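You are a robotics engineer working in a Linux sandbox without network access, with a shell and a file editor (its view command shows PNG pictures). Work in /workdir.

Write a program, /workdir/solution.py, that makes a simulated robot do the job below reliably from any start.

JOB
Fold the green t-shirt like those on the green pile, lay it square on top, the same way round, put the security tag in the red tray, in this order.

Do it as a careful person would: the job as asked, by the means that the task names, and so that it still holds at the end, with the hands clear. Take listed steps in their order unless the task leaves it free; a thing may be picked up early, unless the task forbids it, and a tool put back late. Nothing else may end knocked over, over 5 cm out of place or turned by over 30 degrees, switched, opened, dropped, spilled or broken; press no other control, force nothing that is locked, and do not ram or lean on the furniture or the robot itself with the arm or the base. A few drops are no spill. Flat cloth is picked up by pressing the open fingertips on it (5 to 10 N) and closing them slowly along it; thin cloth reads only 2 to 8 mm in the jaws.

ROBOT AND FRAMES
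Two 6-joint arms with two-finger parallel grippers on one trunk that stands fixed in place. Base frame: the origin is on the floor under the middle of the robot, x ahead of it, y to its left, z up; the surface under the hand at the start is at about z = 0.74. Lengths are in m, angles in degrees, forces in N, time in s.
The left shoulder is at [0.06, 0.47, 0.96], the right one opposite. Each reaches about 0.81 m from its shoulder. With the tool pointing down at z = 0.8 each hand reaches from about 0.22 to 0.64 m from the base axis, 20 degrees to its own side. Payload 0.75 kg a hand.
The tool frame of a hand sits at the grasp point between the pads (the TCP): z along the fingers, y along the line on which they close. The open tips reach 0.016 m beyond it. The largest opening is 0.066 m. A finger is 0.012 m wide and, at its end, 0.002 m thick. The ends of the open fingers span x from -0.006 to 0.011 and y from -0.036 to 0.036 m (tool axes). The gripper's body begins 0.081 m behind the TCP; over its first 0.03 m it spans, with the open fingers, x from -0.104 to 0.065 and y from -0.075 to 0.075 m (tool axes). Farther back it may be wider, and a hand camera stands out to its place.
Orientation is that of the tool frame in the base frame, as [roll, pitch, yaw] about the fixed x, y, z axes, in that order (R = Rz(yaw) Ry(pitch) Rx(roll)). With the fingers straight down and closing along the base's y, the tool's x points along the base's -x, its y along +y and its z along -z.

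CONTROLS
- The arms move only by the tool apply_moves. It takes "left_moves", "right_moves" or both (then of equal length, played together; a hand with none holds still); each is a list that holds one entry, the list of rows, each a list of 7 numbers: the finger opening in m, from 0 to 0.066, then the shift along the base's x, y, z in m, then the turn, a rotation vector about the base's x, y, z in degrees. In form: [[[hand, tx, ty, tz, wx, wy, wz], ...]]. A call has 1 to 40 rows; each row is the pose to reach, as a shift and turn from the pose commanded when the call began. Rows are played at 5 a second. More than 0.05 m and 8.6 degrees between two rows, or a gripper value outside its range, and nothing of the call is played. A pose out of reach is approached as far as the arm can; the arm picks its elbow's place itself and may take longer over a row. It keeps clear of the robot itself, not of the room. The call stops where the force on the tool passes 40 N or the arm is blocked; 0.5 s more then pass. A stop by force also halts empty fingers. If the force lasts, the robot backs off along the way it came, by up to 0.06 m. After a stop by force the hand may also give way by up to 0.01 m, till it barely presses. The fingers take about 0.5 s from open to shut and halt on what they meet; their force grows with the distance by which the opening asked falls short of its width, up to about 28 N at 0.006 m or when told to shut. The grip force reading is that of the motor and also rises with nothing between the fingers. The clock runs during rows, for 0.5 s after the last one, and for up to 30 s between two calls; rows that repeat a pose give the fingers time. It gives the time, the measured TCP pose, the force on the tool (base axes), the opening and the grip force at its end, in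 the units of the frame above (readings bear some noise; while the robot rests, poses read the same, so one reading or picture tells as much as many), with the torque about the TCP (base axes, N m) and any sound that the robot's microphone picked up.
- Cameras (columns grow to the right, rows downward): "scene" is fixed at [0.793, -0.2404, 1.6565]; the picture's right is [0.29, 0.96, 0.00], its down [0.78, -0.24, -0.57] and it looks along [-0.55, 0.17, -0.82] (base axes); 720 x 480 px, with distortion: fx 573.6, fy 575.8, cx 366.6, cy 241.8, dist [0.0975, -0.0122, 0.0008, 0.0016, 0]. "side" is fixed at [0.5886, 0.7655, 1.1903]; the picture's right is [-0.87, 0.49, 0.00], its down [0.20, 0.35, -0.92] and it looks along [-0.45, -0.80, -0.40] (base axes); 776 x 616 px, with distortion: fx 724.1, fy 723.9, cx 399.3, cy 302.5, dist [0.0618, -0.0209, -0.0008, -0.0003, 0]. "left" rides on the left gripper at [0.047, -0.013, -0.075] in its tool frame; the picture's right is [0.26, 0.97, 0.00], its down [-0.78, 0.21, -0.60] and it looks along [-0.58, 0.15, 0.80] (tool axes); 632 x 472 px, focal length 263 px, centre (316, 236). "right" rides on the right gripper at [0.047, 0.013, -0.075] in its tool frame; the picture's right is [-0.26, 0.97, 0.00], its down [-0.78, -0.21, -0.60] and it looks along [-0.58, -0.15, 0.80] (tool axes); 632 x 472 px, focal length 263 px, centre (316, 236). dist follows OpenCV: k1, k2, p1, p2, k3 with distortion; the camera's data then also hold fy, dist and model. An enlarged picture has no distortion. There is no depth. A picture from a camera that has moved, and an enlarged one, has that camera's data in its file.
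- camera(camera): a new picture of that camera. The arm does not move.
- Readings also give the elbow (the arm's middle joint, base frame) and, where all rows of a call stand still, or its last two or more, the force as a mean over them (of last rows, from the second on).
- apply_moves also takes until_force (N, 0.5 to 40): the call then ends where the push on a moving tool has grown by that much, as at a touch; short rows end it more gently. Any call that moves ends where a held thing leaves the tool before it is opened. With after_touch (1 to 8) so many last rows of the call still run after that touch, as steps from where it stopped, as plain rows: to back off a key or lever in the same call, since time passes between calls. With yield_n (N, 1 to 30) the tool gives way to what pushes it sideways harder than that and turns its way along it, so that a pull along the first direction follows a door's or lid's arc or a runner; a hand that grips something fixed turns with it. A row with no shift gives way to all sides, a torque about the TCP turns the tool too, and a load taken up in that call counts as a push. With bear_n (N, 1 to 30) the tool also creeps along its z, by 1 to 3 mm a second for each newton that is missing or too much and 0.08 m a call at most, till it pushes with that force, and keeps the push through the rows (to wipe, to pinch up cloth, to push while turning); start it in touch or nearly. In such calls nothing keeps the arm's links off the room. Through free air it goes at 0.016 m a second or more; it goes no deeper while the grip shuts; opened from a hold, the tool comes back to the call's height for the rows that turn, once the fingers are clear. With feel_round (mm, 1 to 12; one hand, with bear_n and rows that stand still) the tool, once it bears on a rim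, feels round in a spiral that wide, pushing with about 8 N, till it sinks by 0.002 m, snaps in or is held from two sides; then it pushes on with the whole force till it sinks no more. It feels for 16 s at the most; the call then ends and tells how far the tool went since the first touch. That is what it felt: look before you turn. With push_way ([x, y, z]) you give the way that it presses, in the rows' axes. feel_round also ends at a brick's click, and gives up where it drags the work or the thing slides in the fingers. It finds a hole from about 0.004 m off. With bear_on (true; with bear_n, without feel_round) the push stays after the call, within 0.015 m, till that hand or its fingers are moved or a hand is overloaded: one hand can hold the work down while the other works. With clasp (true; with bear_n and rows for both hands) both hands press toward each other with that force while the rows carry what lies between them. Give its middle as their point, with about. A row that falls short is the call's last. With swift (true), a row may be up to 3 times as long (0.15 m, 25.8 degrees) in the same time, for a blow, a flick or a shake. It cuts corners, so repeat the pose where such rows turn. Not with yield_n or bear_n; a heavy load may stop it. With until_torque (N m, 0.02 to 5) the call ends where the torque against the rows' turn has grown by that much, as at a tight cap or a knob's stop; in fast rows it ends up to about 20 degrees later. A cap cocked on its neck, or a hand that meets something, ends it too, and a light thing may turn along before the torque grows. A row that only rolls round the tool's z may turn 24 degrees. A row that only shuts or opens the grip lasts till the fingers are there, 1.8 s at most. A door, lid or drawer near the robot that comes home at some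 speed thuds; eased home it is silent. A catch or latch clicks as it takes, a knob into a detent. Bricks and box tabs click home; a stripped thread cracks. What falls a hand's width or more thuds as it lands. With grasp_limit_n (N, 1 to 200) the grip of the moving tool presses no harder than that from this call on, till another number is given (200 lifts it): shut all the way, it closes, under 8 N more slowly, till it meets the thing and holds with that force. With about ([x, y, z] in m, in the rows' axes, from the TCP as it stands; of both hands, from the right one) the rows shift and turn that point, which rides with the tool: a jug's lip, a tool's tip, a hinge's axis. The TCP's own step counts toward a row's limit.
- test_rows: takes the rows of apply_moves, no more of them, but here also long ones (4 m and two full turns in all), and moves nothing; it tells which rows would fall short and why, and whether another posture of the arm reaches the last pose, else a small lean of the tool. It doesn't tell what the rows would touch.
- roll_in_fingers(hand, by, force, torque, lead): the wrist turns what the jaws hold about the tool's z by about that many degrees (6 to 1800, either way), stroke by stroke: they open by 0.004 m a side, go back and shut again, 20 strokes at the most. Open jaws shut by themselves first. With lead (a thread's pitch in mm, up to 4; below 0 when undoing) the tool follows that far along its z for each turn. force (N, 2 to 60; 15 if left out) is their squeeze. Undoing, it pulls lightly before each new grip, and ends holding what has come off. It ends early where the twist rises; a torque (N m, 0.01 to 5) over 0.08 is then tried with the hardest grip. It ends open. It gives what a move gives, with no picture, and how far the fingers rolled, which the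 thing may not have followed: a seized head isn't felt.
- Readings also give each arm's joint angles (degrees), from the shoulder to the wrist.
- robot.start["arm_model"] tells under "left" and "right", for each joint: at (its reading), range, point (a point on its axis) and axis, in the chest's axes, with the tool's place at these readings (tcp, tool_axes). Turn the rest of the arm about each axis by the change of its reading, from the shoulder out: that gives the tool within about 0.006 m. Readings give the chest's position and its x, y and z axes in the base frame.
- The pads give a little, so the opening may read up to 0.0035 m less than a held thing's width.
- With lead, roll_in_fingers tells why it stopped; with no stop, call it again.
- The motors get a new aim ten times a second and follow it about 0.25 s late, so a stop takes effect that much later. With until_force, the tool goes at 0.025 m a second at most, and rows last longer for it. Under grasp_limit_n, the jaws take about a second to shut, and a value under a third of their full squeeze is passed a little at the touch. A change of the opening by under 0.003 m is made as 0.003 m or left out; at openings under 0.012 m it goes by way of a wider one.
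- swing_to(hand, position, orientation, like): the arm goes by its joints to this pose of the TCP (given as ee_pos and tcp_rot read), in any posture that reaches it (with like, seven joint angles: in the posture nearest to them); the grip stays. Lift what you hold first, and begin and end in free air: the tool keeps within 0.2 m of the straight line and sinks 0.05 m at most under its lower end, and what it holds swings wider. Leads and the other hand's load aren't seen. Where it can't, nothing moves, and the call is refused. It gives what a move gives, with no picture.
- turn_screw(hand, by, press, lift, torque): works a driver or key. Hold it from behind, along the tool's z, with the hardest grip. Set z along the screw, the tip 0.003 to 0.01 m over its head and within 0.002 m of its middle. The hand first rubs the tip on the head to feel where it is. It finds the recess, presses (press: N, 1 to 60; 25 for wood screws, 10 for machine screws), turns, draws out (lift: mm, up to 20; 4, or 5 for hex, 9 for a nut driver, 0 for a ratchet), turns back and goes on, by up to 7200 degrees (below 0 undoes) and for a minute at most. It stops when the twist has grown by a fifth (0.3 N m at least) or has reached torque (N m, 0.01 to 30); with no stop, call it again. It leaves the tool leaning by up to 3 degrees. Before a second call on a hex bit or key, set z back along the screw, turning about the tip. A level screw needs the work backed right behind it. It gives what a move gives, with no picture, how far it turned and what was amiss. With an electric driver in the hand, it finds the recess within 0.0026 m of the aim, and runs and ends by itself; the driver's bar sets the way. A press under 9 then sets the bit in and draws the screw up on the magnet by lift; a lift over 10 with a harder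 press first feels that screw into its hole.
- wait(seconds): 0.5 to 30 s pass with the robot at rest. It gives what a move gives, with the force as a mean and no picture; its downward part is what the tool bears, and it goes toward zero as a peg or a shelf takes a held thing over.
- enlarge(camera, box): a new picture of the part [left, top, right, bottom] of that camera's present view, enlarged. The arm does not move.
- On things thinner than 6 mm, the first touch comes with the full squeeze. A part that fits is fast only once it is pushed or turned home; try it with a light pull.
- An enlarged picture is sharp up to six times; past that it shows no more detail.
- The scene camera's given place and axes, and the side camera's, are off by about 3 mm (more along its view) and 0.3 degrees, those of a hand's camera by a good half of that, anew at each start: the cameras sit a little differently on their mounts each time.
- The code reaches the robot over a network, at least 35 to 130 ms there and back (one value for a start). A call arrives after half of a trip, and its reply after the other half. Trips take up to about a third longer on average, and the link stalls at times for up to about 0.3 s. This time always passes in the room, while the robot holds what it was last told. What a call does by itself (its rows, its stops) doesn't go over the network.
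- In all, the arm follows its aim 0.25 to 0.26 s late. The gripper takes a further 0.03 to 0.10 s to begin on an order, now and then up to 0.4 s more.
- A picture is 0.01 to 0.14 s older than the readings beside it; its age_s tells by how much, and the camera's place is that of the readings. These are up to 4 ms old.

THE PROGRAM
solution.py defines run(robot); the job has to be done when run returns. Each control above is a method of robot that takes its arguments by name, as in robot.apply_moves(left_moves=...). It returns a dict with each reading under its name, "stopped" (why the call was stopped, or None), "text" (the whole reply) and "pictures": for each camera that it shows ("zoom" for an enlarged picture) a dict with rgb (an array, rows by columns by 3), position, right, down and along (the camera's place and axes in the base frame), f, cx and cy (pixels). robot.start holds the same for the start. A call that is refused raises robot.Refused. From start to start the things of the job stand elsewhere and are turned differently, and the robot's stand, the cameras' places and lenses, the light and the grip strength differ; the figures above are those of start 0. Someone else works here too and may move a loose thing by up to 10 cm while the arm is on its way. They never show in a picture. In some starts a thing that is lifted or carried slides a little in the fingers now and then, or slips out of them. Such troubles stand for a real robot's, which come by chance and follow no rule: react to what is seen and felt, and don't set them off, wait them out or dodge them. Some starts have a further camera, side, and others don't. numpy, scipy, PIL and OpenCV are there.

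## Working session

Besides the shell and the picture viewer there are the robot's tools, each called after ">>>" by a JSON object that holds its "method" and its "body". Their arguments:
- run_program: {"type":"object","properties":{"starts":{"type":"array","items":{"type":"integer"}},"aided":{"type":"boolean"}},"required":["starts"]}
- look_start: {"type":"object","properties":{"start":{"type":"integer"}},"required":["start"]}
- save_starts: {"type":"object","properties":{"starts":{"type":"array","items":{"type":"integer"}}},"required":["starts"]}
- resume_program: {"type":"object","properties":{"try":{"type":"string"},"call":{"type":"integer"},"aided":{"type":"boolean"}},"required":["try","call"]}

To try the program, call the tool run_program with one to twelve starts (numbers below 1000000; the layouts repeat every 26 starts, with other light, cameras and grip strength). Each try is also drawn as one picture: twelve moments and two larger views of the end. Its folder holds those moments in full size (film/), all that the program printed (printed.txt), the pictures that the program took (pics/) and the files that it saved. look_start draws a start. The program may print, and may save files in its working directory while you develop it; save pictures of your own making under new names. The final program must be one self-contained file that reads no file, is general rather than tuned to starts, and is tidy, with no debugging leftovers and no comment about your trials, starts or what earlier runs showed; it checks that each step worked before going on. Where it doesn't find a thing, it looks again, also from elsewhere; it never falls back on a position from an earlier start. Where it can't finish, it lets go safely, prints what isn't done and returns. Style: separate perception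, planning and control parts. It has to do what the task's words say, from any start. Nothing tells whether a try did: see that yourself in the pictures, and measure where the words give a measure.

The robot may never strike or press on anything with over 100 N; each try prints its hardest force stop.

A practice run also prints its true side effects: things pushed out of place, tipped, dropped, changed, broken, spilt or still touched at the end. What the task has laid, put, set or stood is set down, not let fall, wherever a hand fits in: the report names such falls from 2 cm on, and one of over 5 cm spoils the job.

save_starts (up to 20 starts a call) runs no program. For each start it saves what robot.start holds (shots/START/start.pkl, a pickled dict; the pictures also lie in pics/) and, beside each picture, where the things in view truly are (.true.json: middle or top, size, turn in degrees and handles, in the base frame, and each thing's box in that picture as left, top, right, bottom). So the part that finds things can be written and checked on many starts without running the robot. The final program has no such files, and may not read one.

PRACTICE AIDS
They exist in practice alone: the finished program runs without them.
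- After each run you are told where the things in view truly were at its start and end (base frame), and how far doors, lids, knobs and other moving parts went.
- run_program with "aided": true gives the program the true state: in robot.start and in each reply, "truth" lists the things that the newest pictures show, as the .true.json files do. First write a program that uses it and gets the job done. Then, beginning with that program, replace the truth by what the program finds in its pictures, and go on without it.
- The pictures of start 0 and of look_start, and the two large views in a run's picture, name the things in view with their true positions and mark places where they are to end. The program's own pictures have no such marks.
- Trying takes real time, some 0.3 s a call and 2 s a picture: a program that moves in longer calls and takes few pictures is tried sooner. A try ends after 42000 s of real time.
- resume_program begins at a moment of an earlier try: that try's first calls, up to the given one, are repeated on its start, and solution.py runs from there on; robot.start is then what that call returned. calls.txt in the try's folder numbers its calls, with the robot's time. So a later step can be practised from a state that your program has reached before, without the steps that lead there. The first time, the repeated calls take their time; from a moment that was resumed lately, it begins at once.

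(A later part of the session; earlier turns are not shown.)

View /workdir/view/a.png

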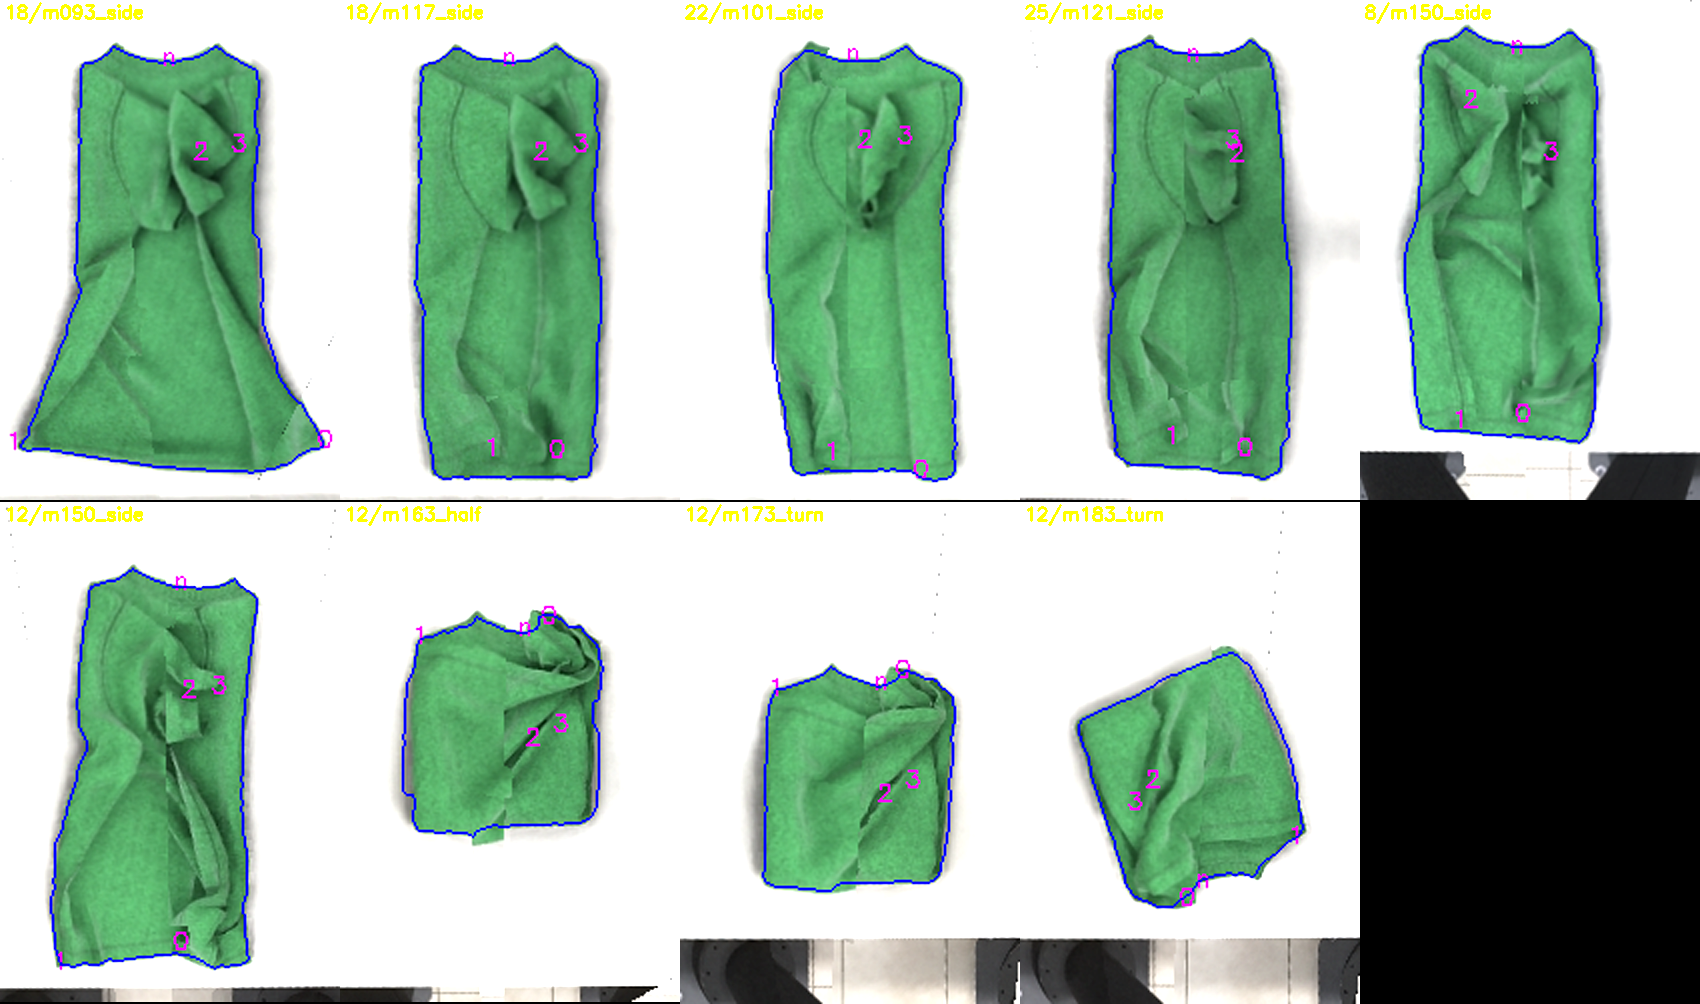

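```bash
cd /workdir && wc -l src/*.py dev/*.py tools/*.py && cat src/a_geometry.py
```

```text
   159 src/a_geometry.py
   500 src/b_vision.py
   264 src/c_plan.py
   245 src/d_control.py
   321 src/e_job.py
    93 dev/base0.py
    43 dev/dbg.py
    80 dev/e6.py
     9 dev/e7.py
    11 dev/e8.py
    41 dev/hooks.py
    13 dev/top.py
     4 tools/build.py
    18 tools/camerr.py
    82 tools/fitcal.py
    36 tools/lib.py
    51 tools/mock.py
    16 tools/mont.py
    17 tools/seq.py
    16 tools/show.py
  2019 total
"""Fold the green t-shirt, lay it on the green pile, put the security tag in the red tray."""
from collections import namedtuple

import cv2
import numpy as np
from scipy import ndimage
from scipy.optimize import least_squares, minimize
from scipy.spatial.transform import Rotation

# ======================================================================
# Geometry and kinematics
# ======================================================================

HANDS = ("left", "right")
SIDE = {"left": 1.0, "right": -1.0}
OTHER = {"left": "right", "right": "left"}
SHOULDER = {hand: np.array([0.06, 0.47 * SIDE[hand], 0.96]) for hand in HANDS}
UPPER_ARM, FOREARM, WRIST = 0.30594, 0.3, 0.2
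UPPER_ARM_BEND = 11.31
JOINT_LOW = np.array([-170.0, -100.0, 14.0, -170.0, -100.0, -170.0])
JOINT_HIGH = np.array([170.0, 68.0, 170.0, 170.0, 122.0, 170.0])
FINGERS_DOWN = np.diag([-1.0, 1.0, -1.0])
TIP = 0.016                 # the fingertips reach this far beyond the TCP
OPEN = 0.066
TABLE_Z = 0.74
UP = np.array([0.0, 0.0, 1.0])

Pose = namedtuple("Pose", "p R")


class Trouble(Exception):
    """A step did not work."""


def rot_z(degrees):
    c, s = np.cos(np.radians(degrees)), np.sin(np.radians(degrees))
    return np.array([[c, -s, 0.0], [s, c, 0.0], [0.0, 0.0, 1.0]])


def rot_y(degrees):
    c, s = np.cos(np.radians(degrees)), np.sin(np.radians(degrees))
    return np.array([[c, 0.0, s], [0.0, 1.0, 0.0], [-s, 0.0, c]])


def turn_matrix(vector):
    """The rotation of a rotation vector in degrees."""
    return cv2.Rodrigues(np.radians(np.asarray(vector, float)))[0]


def turn_vector(matrix):
    return Rotation.from_matrix(matrix).as_rotvec(degrees=True)


def wrap(degrees):
    return (degrees + 180.0) % 360.0 - 180.0


def bearing(vector):
    return np.degrees(np.arctan2(vector[1], vector[0]))


def direction(degrees):
    return np.array([np.cos(np.radians(degrees)), np.sin(np.radians(degrees))])


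def unit(vector):
    return vector / (np.linalg.norm(vector) + 1e-12)


def across(vector):
    """The plane vector a quarter turn to the left."""
    return np.array([-vector[1], vector[0]])


def distance(a, b):
    return float(np.linalg.norm(np.asarray(a) - np.asarray(b)))


def at(xy, z):
    return np.array([xy[0], xy[1], z], float)


def placed(points, frame):
    """Plane points given in a frame (x, y, yaw), in the base frame."""
    return np.asarray(points, float) @ rot_z(frame[2])[:2, :2].T + np.asarray(frame[:2])


def seen_from(points, frame):
    """Plane points given in the base frame, in a frame (x, y, yaw)."""
    return (np.asarray(points, float) - np.asarray(frame[:2])) @ rot_z(frame[2])[:2, :2]


def tool(yaw, lean=0.0, lean_to=None):
    """Fingers down, closing across the heading yaw, then leaning to point toward lean_to."""
    axis = at(-across(direction(yaw if lean_to is None else lean_to)), 0.0)
    return turn_matrix(axis * lean) @ rot_z(yaw) @ FINGERS_DOWN


def heading(hand, point):
    return bearing(np.asarray(point)[:2] - SHOULDER[hand][:2])


def arm_points(hand, q):
    """Elbow and wrist centre at the joint angles q."""
    waist = rot_z(q[0])
    elbow = SHOULDER[hand] + UPPER_ARM * waist @ rot_y(q[1] + UPPER_ARM_BEND)[:, 2]
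    return elbow, elbow + FOREARM * waist @ rot_y(q[1] + q[2])[:, 2]


def forward(hand, q):
    R = rot_z(q[0]) @ rot_y(q[1] + q[2]) @ rot_z(q[3]) @ rot_y(q[4]) @ rot_z(q[5])
    return Pose(arm_points(hand, q)[1] + WRIST * R[:, 2], R)


def inverse(hand, pose):
    """Joint angles with the elbow up and the forearm unflipped; too far a pose stretches the arm."""
    v = pose.p - WRIST * pose.R[:, 2] - SHOULDER[hand]
    out, span = np.hypot(v[0], v[1]), np.linalg.norm(v)
    cosine = (UPPER_ARM ** 2 + span ** 2 - FOREARM ** 2) / (2 * UPPER_ARM * span)
    upper = np.arctan2(out, v[2]) - np.arccos(np.clip(cosine, -1.0, 1.0))
    fore = np.degrees(np.arctan2(out - UPPER_ARM * np.sin(upper), v[2] - UPPER_ARM * np.cos(upper)))
    shoulder = np.degrees(upper) - UPPER_ARM_BEND
    W = (rot_z(bearing(v)) @ rot_y(fore)).T @ pose.R
    roll, spin = bearing(W[:2, 2]), bearing((-W[2, 0], W[2, 1]))
    pitch = np.degrees(np.arccos(np.clip(W[2, 2], -1.0, 1.0)))
    if abs(roll) > 110.0:
        roll, pitch, spin = wrap(roll + 180.0), -pitch, wrap(spin + 180.0)
    return np.array([bearing(v), shoulder, fore - shoulder, roll, pitch, spin])


def leeway(hand, pose):
    """Degrees by which the arm stays inside its limits and off its stretched postures."""
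    q = inverse(hand, pose)
    return min((q - JOINT_LOW).min(), (JOINT_HIGH - q).min(), q[4] - 8.0, 80.0 - abs(q[3]))


class ArmErrors:
    """The offsets between an arm's read and true joint angles, and of its camera on its mount."""

    def __init__(self, hand, values=None):
        self.hand = hand
        self.values = np.zeros(12) if values is None else np.asarray(values, float)

    def shifted(self, pose, sign, q=None):
        q = inverse(self.hand, pose) if q is None else q
        before, after = forward(self.hand, q), forward(self.hand, q + sign * self.values[:6])
        return Pose(pose.p + after.p - before.p, after.R @ before.R.T @ pose.R)

    def true(self, read, q=None):
        return self.shifted(read, 1.0, q)

    def read(self, true):
        return self.shifted(true, -1.0)

    def camera(self, read, camera, q=None):
        """The true pose of the camera whose pose was given beside the tool pose read."""
        true = self.true(read, q)
        offset = read.R.T @ (camera.p - read.p) + self.values[9:]
        return Pose(true.p + true.R @ offset, true.R @ turn_matrix(self.values[6:9]) @ read.R.T @ camera.R)
```

```bash
cd /workdir && cat src/b_vision.py
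```

```text
# ======================================================================
# Perception: pictures and maps of the table
# ======================================================================

UNKNOWN, PLAIN, GREEN, RED, ORANGE, BLUE, GREY = range(7)
CELL = 0.002
MAP_ORIGIN = np.array([0.08, -0.9])
MAP_SHAPE = (470, 860)


def disc(radius):
    return cv2.getStructuringElement(cv2.MORPH_ELLIPSE, (2 * int(radius) + 1,) * 2)


def grown(mask, radius):
    return cv2.dilate(mask.astype(np.uint8), disc(radius)) > 0


def opened(mask, radius):
    return cv2.morphologyEx(mask.astype(np.uint8), cv2.MORPH_OPEN, disc(radius)) > 0


def closed(mask, radius):
    return cv2.morphologyEx(mask.astype(np.uint8), cv2.MORPH_CLOSE, disc(radius)) > 0


def blobs(mask, least):
    """The connected parts of a mask with at least so many pixels, the largest first."""
    count, labels, stats, _ = cv2.connectedComponentsWithStats(mask.astype(np.uint8))
    order = sorted(range(1, count), key=lambda i: -stats[i, cv2.CC_STAT_AREA])
    return [labels == i for i in order if stats[i, cv2.CC_STAT_AREA] >= least]


def colour_classes(image):
    """Classes of the pixels of an image that is scaled so that the table reads 1."""
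    r, g, b = image.transpose(2, 0, 1)
    top = image.max(2)
    classes = np.full(top.shape, UNKNOWN, np.uint8)
    classes[top > 0.2] = GREY
    classes[top > 0.62] = PLAIN
    classes[(g > 1.24 * np.maximum(r, b)) & (g - np.maximum(r, b) > 0.03)] = GREEN
    classes[(b > 1.45 * r) & (b > 1.15 * g) & (b - r > 0.1)] = BLUE
    warm = (r > 1.45 * b) & (r > 1.25 * g) & (r - b > 0.15)
    classes[warm & (r > 1.5 * g)] = RED
    classes[warm & (g > 1.45 * b) & (r > 0.55)] = ORANGE
    return classes


class View:
    """A picture with the pose of its camera and the colour class of each pixel."""

    def __init__(self, name, picture, read=None):
        self.name, self.read = name, read
        self.given = Pose(np.array(picture["position"], float),
                          np.column_stack([picture[key] for key in ("right", "down", "along")]))
        self.pose = self.given
        self.focal = np.array([picture["f"], picture.get("fy", picture["f"])])
        self.centre = np.array([picture["cx"], picture["cy"]])
        self.dist = np.array(picture.get("dist", np.zeros(5)), float)
        self.image = picture["rgb"].astype(np.float32) / self.white(picture["rgb"])
        self.classes = colour_classes(cv2.GaussianBlur(self.image, (0, 0), 0.7))
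        self.hidden = np.zeros(self.classes.shape, bool)

    def white(self, rgb):
        """The colour that the pale table has in this picture."""
        pixels = np.indices(rgb.shape[:2])[::-1, ::6, ::6].reshape(2, -1).T
        colours = rgb[pixels[:, 1], pixels[:, 0]].astype(np.float32) + 1.0
        spots = self.on_plane(pixels.astype(float), TABLE_Z)
        pale = (colours.min(1) > 0.62 * colours.max(1)) & (colours.max(1) > 0.45 * np.percentile(colours, 99.5))
        on_table = pale & (np.abs(spots - [0.6, -0.05]) < [0.3, 0.55]).all(1)
        colours = colours[on_table if on_table.sum() > 100 else pale] if pale.sum() > 20 else np.full((1, 3), 200.0)
        level = colours.sum(1)
        return np.median(colours[level >= np.percentile(level, 40)], axis=0).astype(np.float32)

    def hide(self, mask):
        self.hidden |= mask
        self.classes[mask] = UNKNOWN

    def covered_by(self, solids):
        """The pixels that convex solids, each given by its corners, take up."""
        mask = np.zeros(self.classes.shape, np.uint8)
        for corners in solids:
            local = (corners - self.pose.p) @ self.pose.R
            if local[:, 2].max() > 0.03:
                pixels = local[:, :2] / np.maximum(local[:, 2:], 0.01) * self.focal + self.centre
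                cv2.fillConvexPoly(mask, cv2.convexHull(pixels.astype(np.int32)), 1)
        return mask > 0

    def project(self, points, pose=None):
        """Pixel coordinates of points; those behind or far beside the camera come out negative."""
        pose = pose or self.pose
        local = (np.asarray(points) - pose.p) @ pose.R
        xy = local[..., :2] / np.maximum(local[..., 2:], 1e-3)
        r2 = (xy ** 2).sum(-1, keepdims=True)
        if self.dist.any():
            k1, k2, p1, p2 = self.dist[:4]
            xy = xy * (1 + k1 * r2 + k2 * r2 ** 2 + 2 * (xy @ [p2, p1])[..., None]) + r2 * [p2, p1]
        return np.where(r2 < 4.0, xy * self.focal + self.centre - 0.5, -99.0)

    def rays(self, pixels):
        matrix = np.array([[self.focal[0], 0, self.centre[0]], [0, self.focal[1], self.centre[1]], [0, 0, 1]])
        xy = cv2.undistortPoints(np.reshape(pixels, (-1, 1, 2)) + 0.5, matrix, self.dist)[:, 0]
        return np.column_stack([xy, np.ones(len(xy))]) @ self.pose.R.T

    def on_plane(self, pixels, z):
        rays = self.rays(pixels)
        return (self.pose.p + rays * (z - self.pose.p[2]) / np.minimum(rays[:, 2:], -1e-3))[:, :2]

    def sample(self, layer, points, mode=cv2.INTER_NEAREST):
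        """The values of a layer of this picture at a grid of points; zero outside of the picture."""
        return cv2.remap(layer, self.project(points).astype(np.float32), None, mode)


def map_points(z):
    cells = np.indices(MAP_SHAPE, np.float32).transpose(1, 2, 0)
    return np.dstack([cells * CELL + MAP_ORIGIN, np.full(MAP_SHAPE, z)]).astype(np.float32)


def points_of(mask):
    return np.argwhere(mask) * CELL + MAP_ORIGIN


def cells_of(points):
    return (np.asarray(points) - MAP_ORIGIN) / CELL


def value_at(layer, points):
    cells = np.moveaxis(cells_of(points), -1, 0)
    values = ndimage.map_coordinates(layer.astype(np.float32, copy=False), cells.reshape(2, -1),
                                     order=1, mode="nearest")
    return values.reshape(cells.shape[1:])


def region(polygon):
    mask = np.zeros(MAP_SHAPE, np.uint8)
    cv2.fillPoly(mask, [np.round(cells_of(polygon)[:, ::-1] * 16).astype(np.int32)], 1, shift=4)
    return mask > 0


def rectangle(length, width, frame=(0.0, 0.0, 0.0)):
    return placed(np.array([[1, 1], [-1, 1], [-1, -1], [1, -1]]) * [length / 2, width / 2], frame)


def signed_distance(mask):
    """Distance to the outline of a mask in metres, negative inside."""
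    inside, outside = (cv2.distanceTransform(m.astype(np.uint8), cv2.DIST_L2, 5) for m in (mask, ~mask))
    return np.where(mask, 0.5 - inside, outside - 0.5).astype(np.float32) * np.float32(CELL)


def outline_of(mask):
    contours, _ = cv2.findContours(mask.astype(np.uint8), cv2.RETR_EXTERNAL, cv2.CHAIN_APPROX_NONE)
    return max(contours, key=len)[:, 0, ::-1] * CELL + MAP_ORIGIN


def colour_map(views, colours, z, solids=()):
    """Where the plane at height z has one of some colours in nearly all views."""
    points = map_points(z)
    votes, against = np.zeros(MAP_SHAPE, np.float32), np.zeros(MAP_SHAPE, np.float32)
    for view in views:
        classes = view.sample(np.where(view.covered_by(solids), np.uint8(UNKNOWN), view.classes), points)
        weight = ((view.pose.p[2] - z) / np.linalg.norm(points - view.pose.p, axis=2)) ** 6
        match = np.isin(classes, colours)
        votes += weight * match
        against += weight * ~match * np.choose(classes, (0.0, 1.0, 1.0, 1.0, 1.0, 1.0, 0.3))
    return votes > 1.5 * against + 1e-4


# ======================================================================
# Perception: the tray, the tag, and the arms' errors measured on them
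# ======================================================================

TRAY_SIZE = (0.14, 0.10, 0.03)
TAG_RADIUS, TAG_HEIGHT = 0.023, 0.023
PILE_SIZE, PILE_TOP = (0.229, 0.189), TABLE_Z + 0.062
PRINT_BACK = 0.045          # the orange print lies this far behind the middle of a folded shirt
HALF_FOLDED = np.array([(0.098, 0.0), (0.112, 0.045), (0.088, 0.091), (-0.114, 0.091), (-0.114, 0.0)])
RIM = np.array([direction(angle) for angle in range(0, 360, 30)])

Sighting = namedtuple("Sighting", "view kind spot pixel directions extents")


def rounded_rectangle(length, width, radius, z):
    ring = np.array([direction(angle + 0.01) for angle in range(0, 360, 15)])
    points = ring * radius + np.sign(ring) * [length / 2 - radius, width / 2 - radius]
    return np.column_stack([points, np.full(len(points), z)])


SHAPES = {
    "tray": np.vstack([rounded_rectangle(*TRAY_SIZE[:2], 0.012, TABLE_Z + TRAY_SIZE[2]),
                       rounded_rectangle(TRAY_SIZE[0] - 0.006, TRAY_SIZE[1] - 0.006, 0.012, TABLE_Z)]),
    "tag": np.vstack([rounded_rectangle(2 * r, 2 * r, r, TABLE_Z + z) for r, z in
                      ((0.02, 0.0), (TAG_RADIUS, 0.005), (0.006, TAG_HEIGHT))]),
}


def sighting(view, kind, blob, z, whole):
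    """A blob with its place on the plane z and its extents in the directions where nothing hides it."""
    pixels = np.argwhere(blob)[:, ::-1].astype(float)
    spots = view.on_plane(pixels[::max(1, len(pixels) // 300)], z)
    spot = spots.mean(0)
    if not (0.15 < spot[0] < 1.1 and abs(spot[1]) < 0.95) or kind == "tag" and (spot[0] > 0.75 or spot[1] > 0.6):
        return None, 0.0
    blocked = grown(np.pad(view.hidden | (view.classes == UNKNOWN) & ~grown(blob, 3), 1, constant_values=True), 4)
    blocked = blocked[1:-1, 1:-1]
    extents = pixels @ RIM.T
    free = np.array([not blocked[blob][extents[:, i] > extents[:, i].max() - 1].any() for i in range(len(RIM))])
    if free.sum() < (len(RIM) if whole else 5):
        return None, 0.0
    area = cv2.contourArea(cv2.convexHull(spots.astype(np.float32)))
    return Sighting(view, kind, spot, pixels.mean(0), RIM[free], extents.max(0)[free] + 0.3), area


def sightings_in(view):
    """What looks like the tray, the tag or the orange print of a pile."""
    found = []
    for blob in blobs(closed(view.classes == RED, 2), 150)[:4]:
        seen, area = sighting(view, "tray", blob, TABLE_Z + 0.02, False)
        if 0.006 < area < 0.03:
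            found.append(seen)
    dull = (view.classes == GREY) | (view.classes == UNKNOWN) & ~view.hidden
    for blob in blobs(opened(dull, 2), 40)[:25]:
        if blob.sum() < 9000 and (view.classes[grown(blob, 7) & ~grown(blob, 4)] == PLAIN).mean() > 0.9:
            core = blob & (view.image.mean(2) < (np.median(view.image[blob].mean(1)) + 0.8) / 2)
            seen, area = sighting(view, "tag", core, TABLE_Z + 0.008, True)
            if 0.0009 < area < 0.004:
                found.append(seen)
    for blob in blobs(view.classes == ORANGE, 12)[:6]:
        around = view.classes[grown(blob, 8) & ~grown(blob, 4)]
        for kind, colour in (("green print", GREEN), ("blue print", BLUE)):
            if (around == colour).mean() > 0.55:
                seen, area = sighting(view, kind, blob, TABLE_Z + 0.07, True)
                if 0.0003 < area < 0.004:
                    found.append(seen)
    return found


def agreeing(sightings, kind, within):
    """The largest group of sightings of a kind that lie close together."""
    same = [s for s in sightings if s.kind == kind]
    return max(([s for s in same if distance(s.spot, t.spot) < within] for t in same), key=len, default=[])


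def misfit(seen, state, camera):
    """Pixel errors of a sighting of a thing at (x, y, yaw), or of a print at (x, y, z)."""
    if seen.kind not in SHAPES:
        return 2.0 * (seen.view.project(state, camera) - seen.pixel)
    points = SHAPES[seen.kind] @ rot_z(state[2]).T + at(state, 0.0)
    return 0.7 * ((seen.view.project(points, camera) @ seen.directions.T).max(0) - seen.extents)


def locate(group):
    """The state of the one thing that a group of sightings shows."""
    spot = np.median([s.spot for s in group], axis=0)
    thirds, scale = {"tray": ((0.0, 60.0, 120.0), 5.0), "tag": ((0.0,), 5.0)}.get(group[0].kind, ((PILE_TOP,), 0.01))
    fits = [least_squares(lambda x: np.concatenate([misfit(s, x, s.view.pose) for s in group]
                                                   + [[0.01 * (x[2] - third) / scale]]),
                          np.r_[spot, third], loss="soft_l1", x_scale=[0.01, 0.01, scale]) for third in thirds]
    return min(fits, key=lambda fit: fit.cost).x


def find_thing(views, kind, near=None, within=0.16):
    """The state of the tray, the tag or a print, if it is seen near a place; else None."""
    sightings = [s for view in views for s in sightings_in(view) if near is None or distance(s.spot, near[:2]) < within]
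    group = agreeing(sightings, kind, 0.05)
    return locate(group) if group else None


class Calibration:
    """The errors of both arms and of the fixed cameras, fitted to sightings of things at rest."""

    ARM_SPREAD = np.r_[1.0, 1.0, 1.5, 4.0, 3.0, 3.0, [0.2] * 3, [0.002] * 3]
    MOUNT_SPREAD = np.r_[[0.3] * 3, [0.003] * 3]

    def __init__(self):
        self.arms = {hand: ArmErrors(hand) for hand in HANDS}
        self.mounts = {}
        self.things = {}
        self.error = np.inf

    def camera(self, view, q=None):
        if view.name in HANDS:
            return self.arms[view.name].camera(view.read, view.given, q)
        mount = self.mounts.get(view.name, np.zeros(6))
        return Pose(view.given.p + mount[3:], turn_matrix(mount[:3]) @ view.given.R)

    def fit(self, views, within):
        sightings = [s for view in views for s in sightings_in(view)]
        groups = {kind: agreeing(sightings, kind, within) for kind in ("tray", "tag", "green print", "blue print")}
        groups = {kind: group for kind, group in groups.items() if len(group) >= 2}
        if not groups:
            return
        fixed = sorted({view.name for view in views} - set(HANDS))
        joints = {view: inverse(view.name, view.read) for view in views if view.name in HANDS}
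        guess = np.concatenate([locate(group) if kind in SHAPES else
                                at(np.median([s.spot for s in group], axis=0), PILE_TOP) for kind, group in groups.items()])
        spread = np.concatenate([self.ARM_SPREAD] * 2 + [self.MOUNT_SPREAD] * len(fixed)
                                + [[0.2, 0.2, 90.0 if kind in SHAPES else 0.03] for kind in groups])
        first = len(spread) - len(guess)

        def residuals(x):
            values = x * spread
            self.arms = {hand: ArmErrors(hand, values[12 * i:12 * i + 12]) for i, hand in enumerate(HANDS)}
            self.mounts = dict(zip(fixed, values[24:first].reshape(-1, 6)))
            self.things = dict(zip(groups, (guess + values[first:]).reshape(-1, 3)))
            cameras = {view: self.camera(view, joints.get(view)) for view in views}
            errors = [misfit(s, self.things[s.kind], cameras[s.view]) for group in groups.values() for s in group]
            return np.concatenate(errors + [x])

        x = np.zeros(len(spread))
        for loss, scale in (("soft_l1", 15.0), ("soft_l1", 3.0), ("cauchy", 2.0)):
            x = least_squares(residuals, x, loss=loss, f_scale=scale, ftol=1e-3, max_nfev=10).x
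        self.error = float(np.mean(np.abs(residuals(x)[:-len(spread)])))
        for view in views:
            view.pose = self.camera(view)


# ======================================================================
# Perception: the table and the pile
# ======================================================================

def table_edges(views):
    """The near and the left edge of the table: straight steps in brightness on which the views agree."""
    points = map_points(TABLE_Z)
    steps, counts = np.zeros((2,) + MAP_SHAPE), np.zeros((2,) + MAP_SHAPE)
    for view in views:
        level = np.log(cv2.GaussianBlur(view.sample(view.image.mean(2), points, cv2.INTER_LINEAR), (0, 0), 1.0) + 0.05)
        usable = ~grown(view.sample(np.uint8(~view.hidden & np.isin(view.classes, (UNKNOWN, PLAIN, GREY))), points) == 0, 5)
        for axis in (0, 1):
            steps[axis] += usable * np.clip(np.roll(level, -3, axis) - np.roll(level, 3, axis), -0.12, 0.12)
            counts[axis] += usable
    x, y = points[:, 0, 0], points[0, :, 1]
    along_y, along_x = np.abs(y + 0.05) < 0.42, np.abs(x - 0.5) < 0.2
    near = steps[0][:, along_y].sum(1) / (counts[0][:, along_y].sum(1) + 400)
    side = steps[1][along_x].sum(0) / (counts[1][along_x].sum(0) + 100)
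    near, side = (ndimage.gaussian_filter1d(profile, 1.5) for profile in (near, side))

    def first_step(places, strength):
        strong = np.flatnonzero(strength > max(0.03, 0.45 * strength.max()))
        return places[strong[0]] if len(strong) else places[-1]

    return (float(first_step(x[x < 0.42][::-1], near[x < 0.42][::-1])),
            float(first_step(y[y > 0.3], -side[y > 0.3])))


def block(length, width, frame, top):
    """The corners of a box that stands on the table."""
    return np.array([at(corner, z) for corner in rectangle(length, width, frame) for z in (TABLE_Z, top)])


def fit_outline(field, points, guess, spread=(0.05, 0.05, 20.0), scale=0.004):
    """The frame near a guess that puts points on the outline whose signed distance is the field."""
    def residuals(x):
        return np.r_[value_at(field, placed(points, guess + x * spread)) / scale, 0.7 * x]

    x = np.zeros(3)
    for loss, width in (("soft_l1", 2.0), ("cauchy", 1.0)):
        x = least_squares(residuals, x, loss=loss, f_scale=width, diff_step=None, jac="3-point", max_nfev=40).x
    return guess + x * spread


def along_path(corners, step=0.01):
    """Points at even steps along a chain of corners."""
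    corners = np.asarray(corners, float)
    return np.vstack([np.linspace(a, b, max(2, int(distance(a, b) / step) + 1))[:-1]
                      for a, b in zip(corners[:-1], corners[1:])] + [corners[-1:]])


def green_patches(views, z, solids=()):
    """The patches of green cloth with their prints, the largest first."""
    mask = colour_map(views, (GREEN, ORANGE), z, solids)
    return [ndimage.binary_fill_holes(blob) for blob in blobs(opened(closed(mask, 2), 1), 500)]


def find_pile(views):
    """The frame of the pile's top shirt, x toward its collar: the green block around a print. Or None."""
    z = PILE_TOP - 0.006
    field = signed_distance(np.any(green_patches(views, z) + [np.zeros(MAP_SHAPE, bool)], axis=0))
    shape = along_path(both_halves(HALF_FOLDED))
    frames = [np.r_[points_of(blob).mean(0) + PRINT_BACK * direction(yaw), yaw]
              for blob in blobs(colour_map(views, (ORANGE,), z), 60) for yaw in np.arange(-180.0, 180.0)]
    misfits = [np.minimum(np.abs(value_at(field, placed(shape, frame))), 0.02).mean() for frame in frames]
    return frames[np.argmin(misfits)] if frames and min(misfits) < 0.012 else None


# ======================================================================
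# Perception: the shirt
# ======================================================================

# Half of the flat shirt's outline. The frame sits between the collar's points, with x away from the hem.
SHIRT_LENGTH, HEM_WIDTH = 0.43, 0.314
FOLD = PILE_SIZE[1] / 2
HALF_SHIRT = np.array([(-0.014, 0.0), (-0.011, 0.028), (0.0, 0.045), (-0.012, 0.057), (-0.045, 0.13),
                       (-0.105, 0.24), (-0.19, 0.195), (-0.188, 0.16), (-SHIRT_LENGTH, HEM_WIDTH / 2),
                       (-SHIRT_LENGTH, 0.0)])


def both_halves(points):
    return np.vstack([points, np.asarray(points)[::-1] * [1, -1]])


class Cloth:
    """The loose shirt as it is seen from above."""

    def __init__(self, mask, printed):
        self.mask, self.printed = mask, printed
        self.field = signed_distance(mask)
        self.outline = outline_of(mask)
        self.centre = points_of(mask).mean(0)
        self.area = mask.sum() * CELL ** 2

    def share(self, polygon):
        """The part of a polygon that the cloth covers."""
        inside = region(polygon)
        return (inside & self.mask).sum() / max(inside.sum(), 1)

    def inward(self, point, radius=0.03):
        """The way into the cloth from a point of its outline."""
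        cells = points_of(self.mask)
        return unit(cells[np.linalg.norm(cells - point, axis=1) < radius].mean(0) - point)

    def tips(self):
        """The points that stand out from the bulk, the sharpest first."""
        out = value_at(signed_distance(opened(self.mask, 0.045 / CELL)), self.outline)
        out = ndimage.gaussian_filter1d(out + 0.1 * np.linalg.norm(self.outline - self.centre, axis=1), 2, mode="wrap")
        peaks = np.flatnonzero(out == ndimage.maximum_filter1d(out, 41, mode="wrap"))
        return self.outline[peaks[np.argsort(-out[peaks])]]

    def hems(self):
        """Frames of straight edges as wide as the hem with square sides, x into the cloth, with their misfit."""
        half = HEM_WIDTH / 2
        shape = along_path([(0.12, half), (0.0, half), (0.0, -half), (0.12, -half)])
        found = []
        for yaw in range(0, 360, 20):
            local = seen_from(self.outline, (0.0, 0.0, yaw))
            end = local[local[:, 0] < local[:, 0].min() + 0.08]
            guess = np.r_[placed([local[:, 0].min() + 0.02, (end[:, 1].min() + end[:, 1].max()) / 2], (0, 0, yaw)), yaw]
            frame = fit_outline(self.field, shape, guess)
            misfit = np.minimum(np.abs(value_at(self.field, placed(shape, frame))), 0.03).mean()
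            if all(distance(frame[:2], other[:2]) > 0.05 for _, other in found):
                found.append((misfit, frame))
        return sorted(found, key=lambda item: item[0])

    def corner(self, frame, way):
        """The point of the outline that lies farthest out one way, near the origin of a frame."""
        near = self.outline[np.linalg.norm(self.outline - frame[:2], axis=1) < 0.07]
        return near[np.argmax(seen_from(near, frame) @ way)] if len(near) else np.asarray(frame[:2])

    def fit(self, guess, folded=()):
        """The frame of the spread shirt, of which the sides given as +1 or -1 are folded in."""
        crease = along_path([(-0.05, FOLD), (-0.3, FOLD)])
        side = np.vstack([along_path(HALF_SHIRT[3:5]), along_path([HALF_SHIRT[7], (-0.38, HEM_WIDTH / 2)])])
        collar = along_path(np.vstack([HALF_SHIRT[:4], [(-0.022, 0.08)]]), 0.004)
        shape = np.vstack([np.vstack([collar, crease if sign in folded else side]) * [1, sign] for sign in (1, -1)])
        return fit_outline(self.field, shape, guess)

    def collar_end(self, frame):
        """A frame moved along its axis to the far end of the cloth."""
        local = seen_from(points_of(self.mask), frame)
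        local = local[np.abs(local[:, 1]) < max(0.15, np.abs(local[:, 1]).min() + 0.05)]
        end = local[:, 0].max()
        shoulders = local[local[:, 0] > end - 0.04, 1]
        return np.r_[placed([end, (shoulders.min() + shoulders.max()) / 2], frame), frame[2]]

    def edge(self, frame, point, way):
        """The last point of cloth on the ray from a point along a way, all in a frame."""
        ray = np.asarray(point) + np.outer(np.arange(0.3, -0.05, -CELL / 2), way)
        return ray[np.argmax(value_at(self.field, placed(ray, frame)) < 0)]

    def strip(self, frame):
        """The frame on the middle line of the shirt with its sides folded in, and its widths along it."""
        lengths = np.linspace(-0.06, -0.38, 17)
        sides = np.array([[self.edge(frame, (u, 0.0), (0.0, side))[1] for u in lengths] for side in (1, -1)])
        slope, offset = np.polyfit(lengths, sides.mean(0), 1)
        return np.r_[placed([0.0, offset], frame), frame[2] + np.degrees(np.arctan(slope))], sides[0] - sides[1]

    def box(self, yaw):
        """The frame and size of the rectangle, turned about as given, that fits the cloth best."""
        def tightest(angle):
            local = seen_from(self.outline, (0.0, 0.0, angle))
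            low, high = np.percentile(local, (4, 96), axis=0)
            return np.prod(high - low), np.r_[placed((low + high) / 2, (0.0, 0.0, angle)), angle], high - low

        return min((tightest(angle) for angle in yaw + np.arange(-40.0, 40.5)), key=lambda box: box[0])[1:]

    def still_in(self, view, spot):
        """Whether a picture shows the cloth around a spot where it was."""
        cells = spot[:2] + CELL * 2 * (np.indices((31, 31)).transpose(1, 2, 0) - 15)
        classes = view.sample(view.classes, np.dstack([cells, np.full(cells.shape[:2], spot[2] + 0.004)]))
        depth = value_at(self.field, cells)
        return ((classes == PLAIN) & (depth < -0.012) | (classes == GREEN) & (depth > 0.03)).mean() < 0.08


def find_cloth(views, solids, z=TABLE_Z + 0.004):
    """The largest patch of green on the table beside some solids, or None."""
    patches = [p for p in green_patches(views, z, solids) if points_of(p)[:, 0].mean() < 0.85]
    if not patches:
        return None
    return Cloth(patches[0], (colour_map(views, (ORANGE,), z, solids) & patches[0]).sum() > 30)
```

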